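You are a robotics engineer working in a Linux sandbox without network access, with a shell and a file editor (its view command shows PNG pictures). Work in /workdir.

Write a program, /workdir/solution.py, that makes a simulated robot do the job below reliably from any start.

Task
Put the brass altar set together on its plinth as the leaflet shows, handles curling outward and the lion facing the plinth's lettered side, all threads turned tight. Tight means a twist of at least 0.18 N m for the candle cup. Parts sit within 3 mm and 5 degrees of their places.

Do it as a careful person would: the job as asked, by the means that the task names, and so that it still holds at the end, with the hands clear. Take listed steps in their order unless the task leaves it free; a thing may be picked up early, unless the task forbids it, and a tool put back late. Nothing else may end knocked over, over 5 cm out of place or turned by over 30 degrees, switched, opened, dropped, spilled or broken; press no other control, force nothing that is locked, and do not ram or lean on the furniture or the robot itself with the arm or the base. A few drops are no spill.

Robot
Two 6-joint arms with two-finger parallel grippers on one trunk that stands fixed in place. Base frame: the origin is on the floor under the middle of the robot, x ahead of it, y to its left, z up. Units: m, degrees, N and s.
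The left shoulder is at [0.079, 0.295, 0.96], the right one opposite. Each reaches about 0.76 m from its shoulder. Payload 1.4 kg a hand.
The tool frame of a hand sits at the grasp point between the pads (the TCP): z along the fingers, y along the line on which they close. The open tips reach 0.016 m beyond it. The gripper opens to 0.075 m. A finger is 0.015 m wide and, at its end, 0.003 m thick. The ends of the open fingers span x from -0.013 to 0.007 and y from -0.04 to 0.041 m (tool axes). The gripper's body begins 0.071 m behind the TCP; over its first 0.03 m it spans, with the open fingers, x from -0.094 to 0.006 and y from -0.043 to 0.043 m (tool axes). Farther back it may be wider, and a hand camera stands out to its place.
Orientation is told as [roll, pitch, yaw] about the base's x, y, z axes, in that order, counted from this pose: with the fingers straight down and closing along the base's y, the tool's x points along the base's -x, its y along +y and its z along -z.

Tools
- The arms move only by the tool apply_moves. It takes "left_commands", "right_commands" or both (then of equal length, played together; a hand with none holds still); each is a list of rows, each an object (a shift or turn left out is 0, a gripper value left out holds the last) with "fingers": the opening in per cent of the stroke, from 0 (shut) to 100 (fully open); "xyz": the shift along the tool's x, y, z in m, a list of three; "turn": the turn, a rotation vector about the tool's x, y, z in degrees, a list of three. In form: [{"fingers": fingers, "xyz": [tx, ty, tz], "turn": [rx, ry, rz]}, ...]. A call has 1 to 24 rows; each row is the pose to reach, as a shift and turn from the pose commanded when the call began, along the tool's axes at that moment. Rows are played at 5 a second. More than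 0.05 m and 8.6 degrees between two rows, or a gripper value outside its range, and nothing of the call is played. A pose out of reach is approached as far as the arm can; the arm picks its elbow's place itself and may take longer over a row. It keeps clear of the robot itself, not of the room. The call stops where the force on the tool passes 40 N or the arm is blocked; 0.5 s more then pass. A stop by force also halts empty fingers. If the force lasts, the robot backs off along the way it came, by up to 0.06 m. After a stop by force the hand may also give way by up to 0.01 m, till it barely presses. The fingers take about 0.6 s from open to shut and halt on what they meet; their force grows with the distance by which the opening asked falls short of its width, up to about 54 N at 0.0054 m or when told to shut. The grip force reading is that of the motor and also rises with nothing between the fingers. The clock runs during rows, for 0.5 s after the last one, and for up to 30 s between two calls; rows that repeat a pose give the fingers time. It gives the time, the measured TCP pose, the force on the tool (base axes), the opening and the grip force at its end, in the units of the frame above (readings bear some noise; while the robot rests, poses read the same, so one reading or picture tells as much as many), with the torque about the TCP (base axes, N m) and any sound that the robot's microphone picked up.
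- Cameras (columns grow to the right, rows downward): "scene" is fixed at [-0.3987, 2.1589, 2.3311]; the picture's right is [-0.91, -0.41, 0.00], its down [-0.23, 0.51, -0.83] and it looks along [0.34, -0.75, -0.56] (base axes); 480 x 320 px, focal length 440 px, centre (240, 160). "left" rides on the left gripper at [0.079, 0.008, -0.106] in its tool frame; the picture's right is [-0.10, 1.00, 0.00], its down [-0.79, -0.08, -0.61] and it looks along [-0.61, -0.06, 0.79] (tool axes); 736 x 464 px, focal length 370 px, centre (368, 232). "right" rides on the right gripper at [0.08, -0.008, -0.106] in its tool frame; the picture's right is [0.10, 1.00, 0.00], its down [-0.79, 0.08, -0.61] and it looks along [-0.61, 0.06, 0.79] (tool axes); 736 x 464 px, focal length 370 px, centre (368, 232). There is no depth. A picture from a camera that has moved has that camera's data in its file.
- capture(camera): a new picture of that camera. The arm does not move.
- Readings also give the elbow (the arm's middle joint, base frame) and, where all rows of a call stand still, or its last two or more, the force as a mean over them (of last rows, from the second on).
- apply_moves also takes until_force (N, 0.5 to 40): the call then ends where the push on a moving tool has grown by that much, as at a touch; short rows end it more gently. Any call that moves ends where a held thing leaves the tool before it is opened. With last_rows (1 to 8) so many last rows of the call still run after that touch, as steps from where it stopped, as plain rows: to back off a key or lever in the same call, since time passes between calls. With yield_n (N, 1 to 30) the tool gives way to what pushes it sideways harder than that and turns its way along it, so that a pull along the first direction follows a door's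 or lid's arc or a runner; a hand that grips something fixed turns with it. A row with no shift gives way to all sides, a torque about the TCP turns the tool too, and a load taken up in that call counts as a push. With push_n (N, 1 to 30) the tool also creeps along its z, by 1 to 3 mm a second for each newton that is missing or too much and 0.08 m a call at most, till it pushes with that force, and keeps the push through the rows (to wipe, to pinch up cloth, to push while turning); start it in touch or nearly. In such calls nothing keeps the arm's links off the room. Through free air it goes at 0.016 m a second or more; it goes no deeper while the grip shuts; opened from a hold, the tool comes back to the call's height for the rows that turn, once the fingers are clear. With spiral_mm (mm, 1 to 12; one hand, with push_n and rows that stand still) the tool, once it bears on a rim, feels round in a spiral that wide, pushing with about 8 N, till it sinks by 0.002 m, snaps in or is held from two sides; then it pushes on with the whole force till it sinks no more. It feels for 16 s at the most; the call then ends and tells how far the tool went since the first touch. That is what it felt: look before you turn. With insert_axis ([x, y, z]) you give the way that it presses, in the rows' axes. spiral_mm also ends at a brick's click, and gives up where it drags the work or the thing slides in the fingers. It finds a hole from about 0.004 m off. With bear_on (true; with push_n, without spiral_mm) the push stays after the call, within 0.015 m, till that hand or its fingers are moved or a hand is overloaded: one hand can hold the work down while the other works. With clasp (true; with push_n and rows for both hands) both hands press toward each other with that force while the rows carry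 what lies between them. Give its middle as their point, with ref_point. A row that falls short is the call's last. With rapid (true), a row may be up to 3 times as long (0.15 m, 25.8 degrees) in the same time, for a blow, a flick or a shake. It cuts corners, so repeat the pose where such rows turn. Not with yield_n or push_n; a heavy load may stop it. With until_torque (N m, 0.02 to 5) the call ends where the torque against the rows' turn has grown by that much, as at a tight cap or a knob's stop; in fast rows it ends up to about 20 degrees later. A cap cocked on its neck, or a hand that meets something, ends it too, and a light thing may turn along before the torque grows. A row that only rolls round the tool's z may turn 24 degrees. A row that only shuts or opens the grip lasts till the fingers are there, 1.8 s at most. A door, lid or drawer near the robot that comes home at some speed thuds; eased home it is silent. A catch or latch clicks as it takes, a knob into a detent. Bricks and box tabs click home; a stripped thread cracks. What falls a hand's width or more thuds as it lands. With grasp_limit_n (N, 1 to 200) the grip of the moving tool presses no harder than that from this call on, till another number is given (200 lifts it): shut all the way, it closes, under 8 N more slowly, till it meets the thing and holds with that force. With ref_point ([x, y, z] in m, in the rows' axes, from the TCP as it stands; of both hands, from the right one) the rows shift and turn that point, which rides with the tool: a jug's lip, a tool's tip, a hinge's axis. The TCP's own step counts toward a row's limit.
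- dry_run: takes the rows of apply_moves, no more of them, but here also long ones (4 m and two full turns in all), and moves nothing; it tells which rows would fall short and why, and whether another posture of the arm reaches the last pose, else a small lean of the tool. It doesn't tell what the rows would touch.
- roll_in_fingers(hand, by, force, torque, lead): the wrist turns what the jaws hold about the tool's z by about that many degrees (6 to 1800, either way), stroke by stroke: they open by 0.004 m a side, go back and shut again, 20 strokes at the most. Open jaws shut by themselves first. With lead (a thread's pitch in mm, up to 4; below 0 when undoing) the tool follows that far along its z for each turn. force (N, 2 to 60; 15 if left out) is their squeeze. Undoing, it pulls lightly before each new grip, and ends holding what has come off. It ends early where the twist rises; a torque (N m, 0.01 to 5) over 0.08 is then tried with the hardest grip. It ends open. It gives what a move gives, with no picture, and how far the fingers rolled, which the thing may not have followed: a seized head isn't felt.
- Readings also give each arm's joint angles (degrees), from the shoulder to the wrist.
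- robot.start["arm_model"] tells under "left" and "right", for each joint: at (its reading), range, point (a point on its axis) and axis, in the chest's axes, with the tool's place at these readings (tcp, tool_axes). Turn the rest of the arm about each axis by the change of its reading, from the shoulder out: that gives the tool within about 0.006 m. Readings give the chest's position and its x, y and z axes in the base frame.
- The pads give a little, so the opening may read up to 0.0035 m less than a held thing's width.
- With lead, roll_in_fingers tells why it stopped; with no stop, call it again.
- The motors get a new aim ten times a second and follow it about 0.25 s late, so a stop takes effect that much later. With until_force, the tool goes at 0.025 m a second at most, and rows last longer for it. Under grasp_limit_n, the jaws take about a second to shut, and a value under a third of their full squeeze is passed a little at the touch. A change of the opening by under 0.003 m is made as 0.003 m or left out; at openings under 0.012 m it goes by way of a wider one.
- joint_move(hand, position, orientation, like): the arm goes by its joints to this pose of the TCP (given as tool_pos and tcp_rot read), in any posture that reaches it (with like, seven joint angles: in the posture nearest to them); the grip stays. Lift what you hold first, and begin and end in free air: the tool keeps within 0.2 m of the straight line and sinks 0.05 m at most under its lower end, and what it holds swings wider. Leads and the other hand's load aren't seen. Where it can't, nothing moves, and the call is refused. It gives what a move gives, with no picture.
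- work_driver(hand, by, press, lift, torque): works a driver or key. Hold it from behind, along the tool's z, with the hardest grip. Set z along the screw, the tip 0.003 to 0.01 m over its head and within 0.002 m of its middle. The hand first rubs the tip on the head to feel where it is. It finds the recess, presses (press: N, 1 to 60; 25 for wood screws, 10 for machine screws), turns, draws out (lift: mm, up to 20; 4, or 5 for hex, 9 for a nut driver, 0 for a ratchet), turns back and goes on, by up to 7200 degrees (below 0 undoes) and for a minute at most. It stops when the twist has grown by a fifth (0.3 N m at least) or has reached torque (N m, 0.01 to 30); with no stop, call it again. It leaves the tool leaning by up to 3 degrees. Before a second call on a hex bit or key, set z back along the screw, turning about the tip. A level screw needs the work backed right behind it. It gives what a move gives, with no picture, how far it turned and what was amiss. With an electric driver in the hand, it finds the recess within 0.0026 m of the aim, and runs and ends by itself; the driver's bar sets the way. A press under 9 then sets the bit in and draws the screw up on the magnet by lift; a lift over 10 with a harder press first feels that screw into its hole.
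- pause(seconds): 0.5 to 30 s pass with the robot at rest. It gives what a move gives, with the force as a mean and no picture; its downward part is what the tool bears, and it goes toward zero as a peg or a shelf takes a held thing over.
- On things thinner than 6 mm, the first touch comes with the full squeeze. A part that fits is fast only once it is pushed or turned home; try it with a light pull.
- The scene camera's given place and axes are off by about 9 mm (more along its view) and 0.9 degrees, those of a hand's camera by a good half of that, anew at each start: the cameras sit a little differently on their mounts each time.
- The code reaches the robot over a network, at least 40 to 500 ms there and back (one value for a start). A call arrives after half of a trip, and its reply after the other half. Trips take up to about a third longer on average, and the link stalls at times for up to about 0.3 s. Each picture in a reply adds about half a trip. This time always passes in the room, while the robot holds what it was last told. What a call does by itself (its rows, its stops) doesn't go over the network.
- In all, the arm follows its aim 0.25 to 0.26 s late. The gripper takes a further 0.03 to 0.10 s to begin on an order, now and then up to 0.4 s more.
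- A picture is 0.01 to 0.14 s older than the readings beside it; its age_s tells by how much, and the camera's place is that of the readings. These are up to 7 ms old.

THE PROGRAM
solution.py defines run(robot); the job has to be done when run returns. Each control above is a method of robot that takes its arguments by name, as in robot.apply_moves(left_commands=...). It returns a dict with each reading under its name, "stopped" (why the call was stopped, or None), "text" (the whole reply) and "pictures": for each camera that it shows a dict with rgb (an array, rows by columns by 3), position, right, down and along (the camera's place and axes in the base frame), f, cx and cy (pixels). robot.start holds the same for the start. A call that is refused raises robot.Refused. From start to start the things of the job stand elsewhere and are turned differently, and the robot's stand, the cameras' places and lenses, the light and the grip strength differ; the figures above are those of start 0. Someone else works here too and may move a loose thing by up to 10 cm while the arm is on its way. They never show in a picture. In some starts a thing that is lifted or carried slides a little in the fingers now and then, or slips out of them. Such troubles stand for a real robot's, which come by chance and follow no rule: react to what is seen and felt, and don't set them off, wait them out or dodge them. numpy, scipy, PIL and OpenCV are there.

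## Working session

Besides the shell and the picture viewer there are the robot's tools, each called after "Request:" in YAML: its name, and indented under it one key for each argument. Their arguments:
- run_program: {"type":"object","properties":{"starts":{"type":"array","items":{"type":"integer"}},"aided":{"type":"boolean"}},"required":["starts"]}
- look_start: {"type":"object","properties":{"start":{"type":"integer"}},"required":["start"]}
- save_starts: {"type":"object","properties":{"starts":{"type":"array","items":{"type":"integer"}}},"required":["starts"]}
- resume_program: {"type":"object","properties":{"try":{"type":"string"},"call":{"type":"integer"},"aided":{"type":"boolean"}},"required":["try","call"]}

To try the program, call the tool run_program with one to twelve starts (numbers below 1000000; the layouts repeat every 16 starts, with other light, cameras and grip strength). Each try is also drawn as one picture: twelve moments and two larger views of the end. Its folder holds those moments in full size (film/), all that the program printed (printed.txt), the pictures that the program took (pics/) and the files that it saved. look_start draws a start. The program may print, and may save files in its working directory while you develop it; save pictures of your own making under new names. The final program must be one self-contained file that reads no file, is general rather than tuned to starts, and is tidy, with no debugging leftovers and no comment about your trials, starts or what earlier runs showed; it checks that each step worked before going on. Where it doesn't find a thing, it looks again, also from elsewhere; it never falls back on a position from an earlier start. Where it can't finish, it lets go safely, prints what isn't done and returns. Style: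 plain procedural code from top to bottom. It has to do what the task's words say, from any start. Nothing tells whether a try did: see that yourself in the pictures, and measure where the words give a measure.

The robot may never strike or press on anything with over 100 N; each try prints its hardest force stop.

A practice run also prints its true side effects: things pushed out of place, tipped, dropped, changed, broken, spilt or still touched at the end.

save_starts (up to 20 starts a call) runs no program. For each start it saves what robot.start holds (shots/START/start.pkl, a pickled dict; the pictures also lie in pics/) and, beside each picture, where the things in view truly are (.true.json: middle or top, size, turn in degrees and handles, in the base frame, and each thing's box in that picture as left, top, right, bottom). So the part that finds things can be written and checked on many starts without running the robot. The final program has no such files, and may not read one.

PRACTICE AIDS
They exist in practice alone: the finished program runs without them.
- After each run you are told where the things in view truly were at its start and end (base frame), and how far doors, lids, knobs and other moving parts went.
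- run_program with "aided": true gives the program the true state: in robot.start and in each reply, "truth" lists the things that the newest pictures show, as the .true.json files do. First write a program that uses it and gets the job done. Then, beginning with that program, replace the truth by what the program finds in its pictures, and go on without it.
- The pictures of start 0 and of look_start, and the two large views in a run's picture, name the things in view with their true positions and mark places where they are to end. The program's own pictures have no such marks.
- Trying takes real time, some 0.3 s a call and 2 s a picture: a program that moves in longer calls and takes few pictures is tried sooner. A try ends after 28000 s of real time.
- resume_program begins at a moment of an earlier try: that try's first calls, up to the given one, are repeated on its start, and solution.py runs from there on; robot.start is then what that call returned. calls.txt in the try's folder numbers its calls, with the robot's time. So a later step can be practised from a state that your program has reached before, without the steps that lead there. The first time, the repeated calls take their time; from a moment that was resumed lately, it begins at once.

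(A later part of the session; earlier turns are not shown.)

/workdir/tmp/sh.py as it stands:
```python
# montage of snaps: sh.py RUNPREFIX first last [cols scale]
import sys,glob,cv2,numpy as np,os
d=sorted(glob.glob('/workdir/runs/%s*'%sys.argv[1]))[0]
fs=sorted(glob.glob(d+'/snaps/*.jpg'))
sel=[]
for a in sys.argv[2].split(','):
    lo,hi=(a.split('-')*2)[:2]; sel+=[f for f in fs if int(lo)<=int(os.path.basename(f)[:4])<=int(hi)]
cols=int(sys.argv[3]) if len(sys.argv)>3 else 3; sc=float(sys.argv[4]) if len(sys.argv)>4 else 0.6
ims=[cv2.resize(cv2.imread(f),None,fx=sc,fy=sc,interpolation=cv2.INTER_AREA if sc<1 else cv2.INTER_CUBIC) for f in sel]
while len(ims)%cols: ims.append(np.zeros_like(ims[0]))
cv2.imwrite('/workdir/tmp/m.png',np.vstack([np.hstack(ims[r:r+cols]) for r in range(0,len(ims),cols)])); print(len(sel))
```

```bash
cd /workdir; for d in runs/019*; do echo $d; grep -v -e '  see' -e hover -e '  try' -e sight -e '  lock' -e CK -e stopped -e lowered $d/trace.txt | cut -c1-150; done
```

```text
runs/019_start2
[28 38 45] plinth 6 [  0.98 767.     0.9    0.79 695.     0.84]
[28 38 45] leaflet 0.66 [0.88 0.12] -8.00
[28 38 46] block 0.81 [0.4  0.05] -88.00
[28 38 69] calibrated 12 [-3.97  0.27  2.    5.89 -1.03  0.55] [ 2.65 -0.48  1.15 -1.38 -0.68  1.89] [0.95 0.98 0.98 0.9  0.95 0.96 0.93 0.92 0.94 0.9
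[28 38 82] calibrated 12 [-4.19  0.03  2.24  5.89 -1.05  0.49] [ 2.84 -0.34  0.94 -1.29 -0.69  1.91] [0.95 0.98 0.98 0.9  0.95 0.96 0.92 0.92 0.95 0.9
[28 38 91] calibrated 12 [-4.21  0.03  2.25  5.88 -1.05  0.48] [ 2.86 -0.3   0.91 -1.29 -0.68  1.92] [0.95 0.98 0.98 0.9  0.95 0.96 0.91 0.91 0.94 0.9
[28 38 92] leaflet 0.76 [0.87 0.15] -8.00
[28 38 93] block 0.88 [0.39 0.06] -84.00
[28 38 94] MOVE censer left place 0.03 57.00 39.80 40.00
[41 87 126] grasp error [-0.76  0.88  0.05 -0.06 -0.08 -0.19]
[42 88 128] closed 54.60 57.00 59.90
[44 90 131]   watch 1.33 0.25 [-0.18 -0.93  0.31] 0.02
[56 110 160] seated? [ 0.92  0.38 -0.28] 0.19
[61 116 168] PLACED censer [0.74 0.28]
[61 116 169] MOVE ash cup left place 0.35 58.00 39.92 40.00
[74 138 187] MOVE ash cup left place 0.87 58.00 39.74 40.00
[104 176 236] review 12 censer 0.81/950 ash cup 0.99/303 handle 1 0.96/362 handle 2 0.91/380 lid 0.95/319 candlestick 1 0.97/514 candlestick 2 0.93/64
[104 176 237]   confirm ash cup 0.98 298 0.86
[104 176 238] MOVE ash cup left place 1.22 58.00 40.00 39.69
[115 206 259] grasp error [-0.05  0.24  0.11  0.06 -0.13 -0.09]
[116 208 260] closed 0.00 58.00 46.30
[146 246 315] review 12 censer 0.80/926 ash cup 0.94/353 handle 1 0.96/312 handle 2 0.90/325 lid 0.93/242 candlestick 1 0.96/572 candlestick 2 0.90/68
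[146 246 317] MOVE ash cup left place 1.55 58.00 50.00 49.52
[160 286 344] grasp error [ 0.72 -0.81 -0.11  0.16  0.4  -0.4 ]
[161 288 346] closed 52.00 58.00 59.80
[164 291 351] MOVE ash cup left place 1.96 58.00 50.06 49.80
[177 305 363] grasp error [-1.24  0.05 -1.38 -0.07 -0.23 -0.04]
[178 307 364] closed 0.00 58.00 43.10
[181 311 368] MOVE ash cup left place 2.37 58.00 50.09 49.80
[211 350 417] review 12 censer 0.80/882 ash cup 0.04/255 handle 1 0.97/378 handle 2 0.91/390 lid 0.95/468 candlestick 1 0.95/546 candlestick 2 0.87/68
[211 350 418]   confirm ash cup 0.81 274 0.82
[211 350 419] MOVE ash cup left place 3.32 58.00 50.00 49.47
[245 411 481] review 12 censer 0.82/965 ash cup 0.76/395 handle 1 0.96/471 handle 2 0.89/443 lid 0.96/432 candlestick 1 0.96/672 candlestick 2 0.94/45
[245 411 482]   confirm ash cup 0.78 394 0.77
[245 411 483] MOVE ash cup left place 3.54 58.00 60.00 59.79
[256 442 507] grasp error [-0.78 -0.13  0.31  0.24  0.01 -0.14]
[257 444 508] closed 55.10 58.00 60.10
[259 446 512]   watch 1.38 0.25 [-0.69 -0.56  0.47] 0.01
[272 467 543] seated? [-0.03 -0.06 -0.06] 0.52
[277 472 551] PLACED ash cup [0.76 0.77]
[277 472 557] MOVE handle 1 right other hand 2.19 6.30 19.84 39.19
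[288 498 579] grasp error [ 0.65  0.03 -0.82 -0.03 -0.08 -0.03]
[289 499 580] closed 6.50 6.30 59.80
[305 523 609] grasp error [ 0.34  0.56 -0.1  -0.13  0.14 -0.05]
[306 524 610] closed 14.00 15.00 60.60
[310 528 617] MOVE handle 1 left place 0.10 15.00 39.10 50.17
[310 528 617]   watch 0.84 0.21 [-0.83 -0.32  0.47] 0.03
[325 555 674] seated? [-0.11 -0.72  0.59] 0.75
[330 560 684] PLACED handle 1 [2.46 2.4 ]
[330 560 689] MOVE handle 2 right other hand 2.02 7.20 30.22 56.85
[341 587 710] grasp error [-0.72  0.08  0.08 -0.06 -0.32 -0.05]
[342 588 711] closed 6.20 7.20 59.50
[357 610 741] grasp error [-0.41  0.09  0.15 -0.07  0.13 -0.26]
[358 611 742] closed 13.30 14.00 59.40
[362 615 750] MOVE handle 2 left place 0.11 14.00 57.77 39.80
[362 615 750]   watch 0.88 0.21 [-0.81 -0.36  0.47] 0.02
[376 642 797] seated? [ 2.99 -0.99 15.03] 0.97
[392 660 829] seated? [-0.27 -0.04  1.01] 0.57
[397 666 839] PLACED handle 2 [0.99 0.79]
[397 666 840] MOVE lid left place 0.03 20.00 40.00 39.72
[412 692 859] grasp error [-0.67  0.61  0.52  0.05 -0.03  0.09]
[413 693 860] closed 17.40 20.00 60.50
[415 694 863]   watch 1.81 0.25 [-0.36 -0.81  0.47] 0.01
[426 717 898] seated? [ 0.91  0.32 -0.32] 0.57
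[431 723 911] PLACED lid [0.87 0.39]
[431 723 912] MOVE candlestick 1 right place 0.61 25.00 50.00 49.80
[441 746 929] grasp error [-0.67 -0.09  0.58  0.08  0.15 -0.11]
[442 748 930] closed 24.70 25.00 60.30
[444 749 932]   watch 1.67 0.30 [-0.34  0.78  0.53] 0.01
[484 819 1034] review 11 censer 0.73/490 ash cup 0.91/40 handle 1 0.98/191 handle 2 0.97/308 lid 0.88/138 candlestick 1 0.80/507 candlestick 2 0.90/64
[484 819 1035]   confirm candlestick 1 0.91 512 0.86
[484 819 1036] MOVE candlestick 1 right place 0.17 15.60 40.00 40.02
[493 862 1066] grasp error [ 0.53  0.26  0.48 -0.04  0.19  0.12]
[494 863 1067] closed 20.00 15.60 60.10
[497 867 1071] MOVE candlestick 1 right place 0.53 25.00 39.87 39.80
[509 890 1095] grasp error [ 0.1  -0.24  0.15  0.01  0.23 -0.  ]
[510 891 1096] closed 24.70 25.00 59.00
[512 893 1100]   watch 1.95 0.36 [-0.34  0.78  0.53] 0.01
[525 921 1147] seated? [-0.34 -0.86  0.74] 0.13
[530 927 1158] PLACED candlestick 1 [1.19 0.65]
[530 927 1158] MOVE candlestick 2 right place 0.73 25.00 59.89 59.80
[539 952 1177] grasp error [ 0.63 -0.65 -0.16  0.11 -0.02 -0.04]
[540 953 1178] closed 24.70 25.00 60.20
[542 955 1182]   watch 1.40 0.30 [-0.28  0.85  0.44] 0.02
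[585 1036 1287] review 11 censer 0.75/475 ash cup 0.82/14 handle 1 0.97/84 handle 2 0.94/159 lid 0.77/120 candlestick 1 0.94/484 candlestick 2 0.83/36
[585 1036 1287]   confirm candlestick 2 0.92 351 0.87
[585 1036 1287] MOVE candlestick 2 left place 0.53 25.00 40.00 39.75
[598 1072 1317] grasp error [-0.03  0.56  0.34 -0.26 -0.26  0.01]
[599 1073 1318] closed 24.70 25.00 59.90
[601 1074 1321]   watch 1.40 0.25 [-0.69 -0.56  0.47] 0.01
[601 1074 1324] MOVE candlestick 2 left place 0.03 25.00 38.36 39.62
[601 1074 1324]   watch 1.40 0.25 [-0.69 -0.56  0.47] 0.01
runs/019_start9
[28 36 45] plinth 8 [   1.   1011.      0.98    0.87  963.      0.89]
[28 36 46] leaflet 0.64 [0.86 0.08] -8.00
[28 36 47] block 0.79 [0.35 0.09] -92.00
[28 36 88] calibrated 12 [ 1.71 -0.19  1.05 -1.15  3.24 -0.09] [ 0.77  0.55  0.25  0.86  2.48 -0.46] [0.97 0.99 0.97 0.96 0.95 0.97 0.96 0.99 0.96 0.9
[28 36 103] calibrated 12 [ 1.7  -0.19  1.07 -1.17  3.24 -0.09] [ 0.77  0.58  0.24  0.84  2.48 -0.47] [0.96 0.99 0.97 0.97 0.96 0.97 0.96 0.99 0.96 0.
[28 36 112] calibrated 12 [ 1.71 -0.18  1.06 -1.18  3.24 -0.08] [ 0.77  0.57  0.25  0.84  2.48 -0.47] [0.97 0.99 0.97 0.97 0.97 0.97 0.95 0.99 0.96 0.
[28 36 113] leaflet 0.65 [0.86 0.09] -8.00
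[28 36 113] block 0.78 [0.35 0.09] -92.00
[28 36 115] MOVE censer left place 0.21 57.00 60.14 60.00
[40 84 146] grasp error [-1.36  0.53 -0.19 -0.15 -0.08 -0.26]
[41 85 148] closed 56.40 57.00 59.70
[43 87 151]   watch 2.20 0.30 [-0.26 -0.95  0.15] 0.02
[85 156 243] review 12 censer 0.94/1048 ash cup 0.99/470 handle 1 0.96/468 handle 2 0.96/348 lid 0.97/293 candlestick 1 0.96/979 candlestick 2 0.96/84
[85 156 244]   confirm censer 0.95 1037 0.94
[85 156 245] MOVE censer left place 0.03 57.00 30.00 29.94
[94 184 264] grasp error [-0.04 -0.23 -0.36  0.28 -0.18 -0.16]
[95 186 265] closed 56.40 57.00 60.30
[97 187 269]   watch 1.33 0.25 [-0.31 -0.9   0.31] 0.02
[111 211 306] seated? [ 0.96 -0.22 -0.59] 0.29
[116 217 315] PLACED censer [1.   0.18]
[116 217 316] MOVE ash cup left place 0.22 58.00 40.12 39.94
[125 236 331] grasp error [ 0.14 -0.32 -0.81 -0.03  0.02  0.23]
[126 237 333] closed 56.80 58.00 60.40
[128 239 336]   watch 1.39 0.25 [-0.36 -0.81  0.47] 0.01
[139 258 369] seated? [ 1.11  0.21 -0.24] 0.48
[144 264 377] PLACED ash cup [0.84 0.36]
[144 264 381] MOVE handle 1 left other hand 2.15 6.30 19.83 39.05
[155 285 397] grasp error [ 0.7   0.28 -0.09 -0.12 -0.03 -0.04]
[156 286 398] closed 6.40 6.30 60.10
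[170 310 426] grasp error [-0.41 -0.76 -0.56  0.29 -0.16 -0.01]
[171 311 427] closed 14.00 15.00 60.20
[175 314 433] MOVE handle 1 right place 0.04 15.00 42.08 39.10
[175 314 433]   watch 0.86 0.21 [-0.87  0.14  0.47] 0.02
[175 314 436] MOVE handle 1 right place 0.04 15.00 42.08 39.10
[175 314 436]   watch 0.86 0.21 [-0.87  0.14  0.47] 0.02
[175 314 438] MOVE handle 1 right place 0.04 15.00 42.08 39.10
[175 314 438]   watch 0.86 0.21 [-0.87  0.14  0.47] 0.02
[210 376 518] review 12 censer 0.80/822 ash cup 0.97/187 handle 1 0.00/261 handle 2 0.97/347 lid 0.92/220 candlestick 1 0.96/866 candlestick 2 0.96/73
[210 376 518]   confirm handle 1 0.31 281 0.33
[210 376 518] forget handle 1
[210 376 518]   confirm handle 1 0.15 291 0.25
[210 376 525] MOVE handle 1 left place inf 6.30 150.18 119.56
[238 430 582] review 12 censer 0.79/849 ash cup 0.97/200 handle 1 0.97/379 handle 2 0.97/360 lid 0.97/424 candlestick 1 0.96/979 candlestick 2 0.98/82
[238 430 582]   confirm handle 1 0.98 378 0.91
[238 430 587] MOVE handle 1 left place inf 6.30 150.18 119.45
[266 482 642] review 12 censer 0.80/901 ash cup 0.97/200 handle 1 0.96/413 handle 2 0.96/408 lid 0.97/431 candlestick 1 0.95/890 candlestick 2 0.96/75
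[266 482 642]   confirm handle 1 0.97 405 0.89
[266 482 648] MOVE handle 1 left place inf 6.30 150.18 119.43
[290 532 695] review 10 censer 0.78/641 ash cup 0.96/164 handle 1 0.96/265 handle 2 0.96/203 lid 0.95/235 candlestick 1 0.96/579 candlestick 2 0.96/62
[290 532 696]   confirm handle 1 0.97 264 0.92
[290 532 701] MOVE handle 1 left place inf 6.30 150.18 119.39
[314 576 742] review 10 censer 0.79/348 ash cup 0.94/48 handle 1 0.96/421 handle 2 0.98/406 lid 0.98/449 candlestick 1 0.96/512 candlestick 2 0.96/348
[314 576 743]   confirm handle 1 0.96 411 0.92
[314 576 748] MOVE handle 1 left place inf 6.30 150.18 119.51
[334 619 788] review 7 censer 0.81/643 ash cup 0.98/239 handle 1 0.96/119 handle 2 0.97/163 lid 0.94/177 candlestick 1 0.95/293 candlestick 2 0.96/533
[334 619 788]   confirm handle 1 0.96 124 0.88
[334 619 793] MOVE handle 1 left place inf 6.30 150.18 119.67
[360 667 847] review 11 censer 0.76/905 ash cup 0.97/223 handle 1 0.98/458 handle 2 0.96/241 lid 0.96/286 candlestick 1 0.97/1178 candlestick 2 0.96/8
[360 667 847]   confirm handle 1 0.97 457 0.93
[360 667 853] MOVE handle 1 left place inf 6.30 150.18 119.49
[384 717 902] review 10 censer 0.82/590 ash cup 0.96/135 handle 1 0.97/412 handle 2 0.98/309 lid 0.97/215 candlestick 1 0.97/730 candlestick 2 0.97/57
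[384 717 902]   confirm handle 1 0.97 413 0.93
[384 717 907] MOVE handle 1 left place inf 6.30 150.18 119.23
```

```bash
cd /workdir; d=runs/019_start2; awk -F'[][ ]' '$2>=61 && $2<=260' $d/trace.txt | grep -v -e '  lock' -e CK -e sight | cut -c1-230; awk '$1>=62 && $1<=76' $d/calls.log; python3 tmp/sh.py 019_start2 62-260 4 0.55
```

```text
[61 116 168]   see [1.5 1.5] ash cup 0.91/96 handle 1 0.98/178 handle 2 0.79/11 candlestick 2 0.85/56 censer 0.81/455 plinth 0.96/310 rings 0.76/103 [-0.19  0.78 -0.11 -0.03 -0.06 -0.34] [-0.36  0.87 -0.77  0.44 -0.05 -0.47] [-0. 
[61 116 168] PLACED censer [0.74 0.28]
[61 116 169] MOVE ash cup left place 0.35 58.00 39.92 40.00
[65 128 178]   see [1.62 1.62] candlestick 2 0.85/307 ash cup 0.98/165 [-0.13  0.2   0.27  0.17 -0.04 -0.06] [ 0.08 -0.11  0.08 -0.1   0.01  0.01]
[67 131 181]   see [1.64] candlestick 2 0.87/315 ash cup 0.98/190 [-0.18 -0.01  0.39  0.35 -0.08 -0.14] [ 2.16 -1.12  0.07 -0.06  0.18  0.04]
[74 138 186] stopped stopped in row 1 (left hand): the force on the tool passed its limit a
[74 138 187] MOVE ash cup left place 0.87 58.00 39.74 40.00
[77 142 192]   see [0.21 0.28 0.1  0.13] candlestick 2 0.08/337 ash cup 0.18/171 [-0.49  0.15  0.07  0.01  0.28  0.  ] [ 2.31  0.94 -0.01 -0.07  0.04 -0.07]
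[104 176 236] review 12 censer 0.81/950 ash cup 0.99/303 handle 1 0.96/362 handle 2 0.91/380 lid 0.95/319 candlestick 1 0.97/514 candlestick 2 0.93/649 drip pan 1 0.93/472 drip pan 2 0.90/433 candle cup 1 0.98/367 candle cup 2 0.9
[104 176 237]   confirm ash cup 0.98 298 0.86
[104 176 238] MOVE ash cup left place 1.22 58.00 40.00 39.69
[109 199 253]   see [1.61 1.62] candlestick 2 0.85/303 ash cup 0.98/170 [-0.23  0.23  0.16  0.04  0.03 -0.14] [-2.39 -0.31 -0.05  0.07 -0.07  0.07]
[111 201 255]   see [1.58] candlestick 2 0.83/298 ash cup 0.95/189 [-0.34 -0.02  0.3   0.3  -0.03 -0.2 ] [-0.36 -1.5  -0.03  0.08  0.07  0.04]
[115 206 259] grasp error [-0.05  0.24  0.11  0.06 -0.13 -0.09]
[116 208 260] closed 0.00 58.00 46.30
[146 246 315] review 12 censer 0.80/926 ash cup 0.94/353 handle 1 0.96/312 handle 2 0.90/325 lid 0.93/242 candlestick 1 0.96/572 candlestick 2 0.90/688 drip pan 1 0.95/435 drip pan 2 0.89/420 candle cup 1 0.98/339 candle cup 2 0.9
[146 246 317] MOVE ash cup left place 1.55 58.00 50.00 49.52
[151 276 336]   see [1.57 1.57] candlestick 2 0.87/164 ash cup 0.93/167 plinth 0.86/19 [ 0.    0.18  0.26  0.22  0.2  -0.22] [ 0.15  0.21 -0.23 -0.14 -0.17  0.12]
[153 278 339]   see [1.52] candlestick 2 0.88/171 ash cup 0.88/188 [-0.2  -0.    0.38  0.36  0.13 -0.34] [ 2.27 -1.3  -0.34 -0.05 -0.04  0.01]
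[160 286 344] grasp error [ 0.72 -0.81 -0.11  0.16  0.4  -0.4 ]
[161 288 346] closed 52.00 58.00 59.80
[164 291 351] MOVE ash cup left place 1.96 58.00 50.06 49.80
[167 295 355]   see [1.56 1.54] candlestick 2 0.89/172 ash cup 0.91/171 plinth 0.82/14 [-0.38  0.18  0.35  0.29 -0.   -0.35] [-3.53 -4.18 -0.13 -0.08 -0.12 -0.16]
[170 298 357]   see [1.55] candlestick 2 0.85/172 ash cup 0.92/187 [-0.41  0.03  0.34  0.32  0.14 -0.31] [-0.71 -4.22 -0.24 -0.03 -0.09  0.14]
[177 305 363] grasp error [-1.24  0.05 -1.38 -0.07 -0.23 -0.04]
[178 307 364] closed 0.00 58.00 43.10
[181 311 368] MOVE ash cup left place 2.37 58.00 50.09 49.80
[184 314 373]   see [0.53 0.53 0.71 0.8 ] candlestick 2 0.84/173 ash cup 0.29/147 plinth 0.86/18 [-0.93  0.39  0.7   0.4  -0.53  0.33] [  2.86 -13.39   0.75   0.73   0.6   -0.02]
[211 350 417] review 12 censer 0.80/882 ash cup 0.04/255 handle 1 0.97/378 handle 2 0.91/390 lid 0.95/468 candlestick 1 0.95/546 candlestick 2 0.87/681 drip pan 1 0.93/445 drip pan 2 0.91/476 candle cup 1 0.99/432 candle cup 2 0.9
[211 350 418]   confirm ash cup 0.81 274 0.82
[211 350 419] MOVE ash cup left place 3.32 58.00 50.00 49.47
[216 374 435]   see [1.47 1.47] candlestick 2 0.80/263 ash cup 0.87/163 [-0.2   0.19  0.37  0.27  0.06 -0.12] [ 1.14 -1.99 -0.04 -0.07 -0.01 -0.07]
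[218 376 438]   see [0.6] candlestick 2 0.32/245 ash cup 0.37/186 [-0.21  0.28  0.66  0.63  0.14 -0.15] [ 3.25 -5.06 -0.08 -0.19 -0.23 -0.05]
[245 411 481] review 12 censer 0.82/965 ash cup 0.76/395 handle 1 0.96/471 handle 2 0.89/443 lid 0.96/432 candlestick 1 0.96/672 candlestick 2 0.94/454 drip pan 1 0.94/385 drip pan 2 0.89/429 candle cup 1 0.99/356 candle cup 2 0.9
[245 411 482]   confirm ash cup 0.78 394 0.77
[245 411 483] MOVE ash cup left place 3.54 58.00 60.00 59.79
[250 435 501]   see [1.46 1.48] candlestick 2 0.85/200 ash cup 0.87/169 [-0.14  0.47  0.21  0.04  0.17 -0.21] [-2.24  0.1  -0.27  0.07 -0.11  0.02]
[252 438 503]   see [1.47] candlestick 2 0.86/226 ash cup 0.85/190 [-0.28  0.16  0.19  0.09  0.11 -0.27] [-1.37 -0.73 -0.32 -0.05 -0.09  0.03]
[256 442 507] grasp error [-0.78 -0.13  0.31  0.24  0.01 -0.14]
[257 444 508] closed 55.10 58.00 60.10
[259 446 511]   see [1.46 1.46] candlestick 2 0.82/250 ash cup 0.87/177 [-0.13  0.13  0.44  0.35 -0.27 -0.09] [-3.85 -0.12  4.8  -0.   -0.11 -0.16]
[259 446 512]   watch 1.38 0.25 [-0.69 -0.56  0.47] 0.01
62 right 23 [1.6, -2.1, 1.7] [-0.04, -0.04, -0.01] [-55.2, 1.2, 0.0, 93.5, 85.3, 90.5, -24.2] 0.0749 
63 left 1 [1.7, -1.0, 0.3] [0.01, 0.02, -0.02] [37.7, 23.9, 0.0, 97.4, 12.3, 104.5, 16.6] 0.0728 
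64 left 9 [-4.8, 2.7, -0.5] [0.0, 0.02, 0.02] [22.1, 56.0, 0.0, 58.9, 16.7, 93.6, 2.5] 0.0728 
66 left 4 [-4.9, 1.6, 0.4] [-0.01, 0.03, 0.03] [22.2, 64.3, 0.0, 49.1, 17.1, 93.3, 2.3] 0.0728 
68 left 1 [-5.3, 2.8, 0.4] [-0.02, -0.07, 0.03] [22.1, 68.2, 0.0, 42.6, 20.0, 93.1, 1.9] 0.0728 
69 left 1 [5.3, -2.4, 0.0] [0.01, 0.03, 0.01] [22.1, 67.9, 0.0, 44.7, 19.7, 93.1, 1.8] 0.0728 
70 left 2 [-5.3, 1.8, -0.3] [-0.04, -0.04, 0.01] [22.1, 71.4, 0.0, 37.8, 21.3, 93.1, 1.8] 0.0728 
71 left 1 [-1.4, 0.3, -0.9] [0.01, 0.01, -0.01] [22.1, 71.8, 0.0, 38.7, 21.7, 93.1, 1.9] 0.0728 
72 left 1 [-3.8, 1.9, -0.7] [0.01, -0.03, 0.03] [22.1, 73.1, 0.0, 36.4, 22.0, 93.1, 1.9] 0.0728 
73 left 1 [-26.6, 11.4, -1.4] [0.01, -0.06, 0.02] [22.0, 73.9, 0.0, 35.9, 22.9, 93.1, 1.9] 0.0728 
74 left 1 [5.5, -1.2, -0.5] [0.04, 0.05, 0.03] [22.0, 74.2, 0.0, 36.8, 23.0, 93.1, 1.9] 0.0728 stopped in row 1 (left hand): the force on the tool passed i
75 left 1 [4.9, -1.7, -0.3] [0.04, 0.02, 0.0] [22.0, 73.9, 0.0, 37.2, 22.7, 93.1, 1.9] 0.0728 
76 left 5 [3.1, -2.2, 0.3] [0.01, 0.08, 0.0] [22.3, 57.9, 0.0, 56.1, 17.4, 93.4, 2.3] 0.0728 
15
```

View /workdir/tmp/m.png

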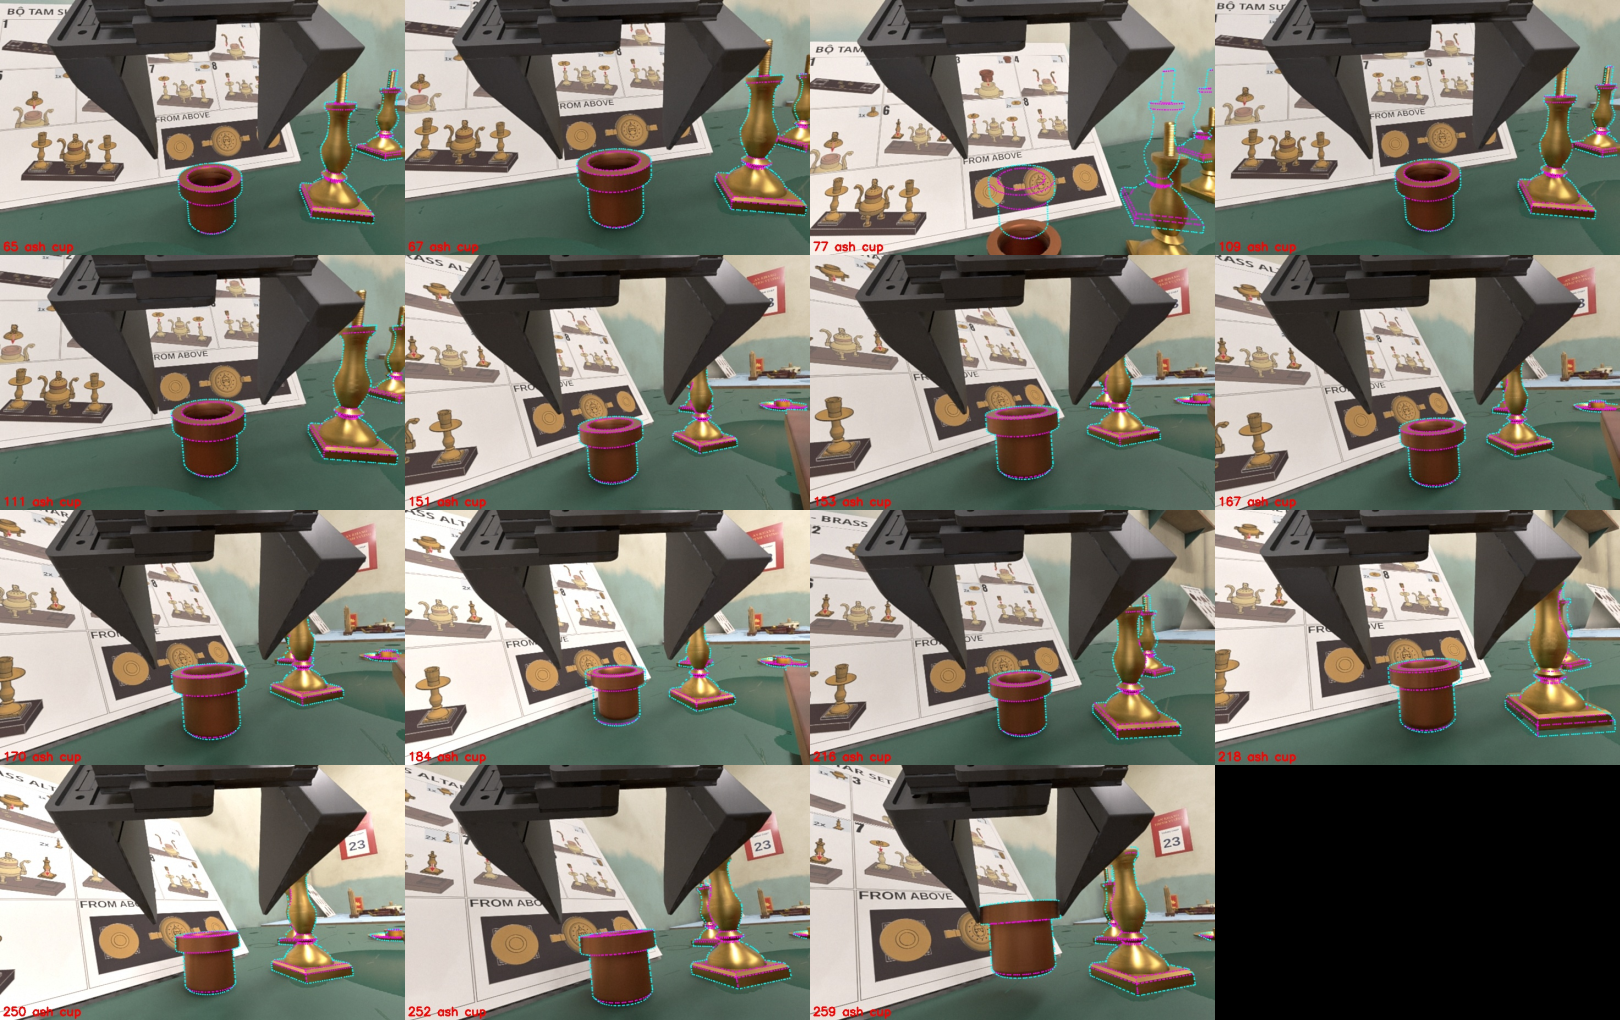

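```bash
cd /workdir; ls; ls dev tmp | head -100; wc -l dev/*.py
```

```text
data
dev
old
pics
runs
shots
solution.py
start0
tmp
dev:
__pycache__
build.py
devtools.py
p0_dev.py
p1_geometry.py
p2_shapes.py
p3_frames.py
p4_vision.py
p5_motion.py
p6_scene.py
p7_plan.py
p8_skills.py
p9_run.py

tmp:
P_ash.pkl
P_censer.pkl
P_cup.pkl
P_handle.pkl
P_lid.pkl
P_pan.pkl
P_stick.pkl
__pycache__
a.py
all1.sh
c4.py
cal4.pkl
cal4b.pkl
col.py
crops.py
exp.py
f1.py
f2.py
fs.py
h.py
kinfit.py
lefts.png
m.png
m1.png
m2.png
m3.png
m_ash.png
m_censer.png
m_cup.png
m_handle.png
m_lid.png
m_pan.png
m_stick.png
mont.py
o1.txt
o2.txt
res.sh
resume.txt
scenes.png
sh.py
sol.py
st0.pkl
st1.pkl
st10.pkl
st11.pkl
st12.pkl
st13.pkl
st14.pkl
st15.pkl
st2.pkl
st3.pkl
st4.pkl
st5.pkl
st6.pkl
st7.pkl
st8.pkl
st9.pkl
store.py
sv.py
t1.py
t2.py
t3.py
t4.py
t5.py
t6.py
t7.py
tr0.txt
tr13.txt
tr2.txt
tr8.txt
truth.py
z.py
     7 dev/build.py
    56 dev/devtools.py
     3 dev/p0_dev.py
   232 dev/p1_geometry.py
   151 dev/p2_shapes.py
   166 dev/p3_frames.py
   231 dev/p4_vision.py
   188 dev/p5_motion.py
   321 dev/p6_scene.py
   291 dev/p7_plan.py
   313 dev/p8_skills.py
   169 dev/p9_run.py
  2128 total
```

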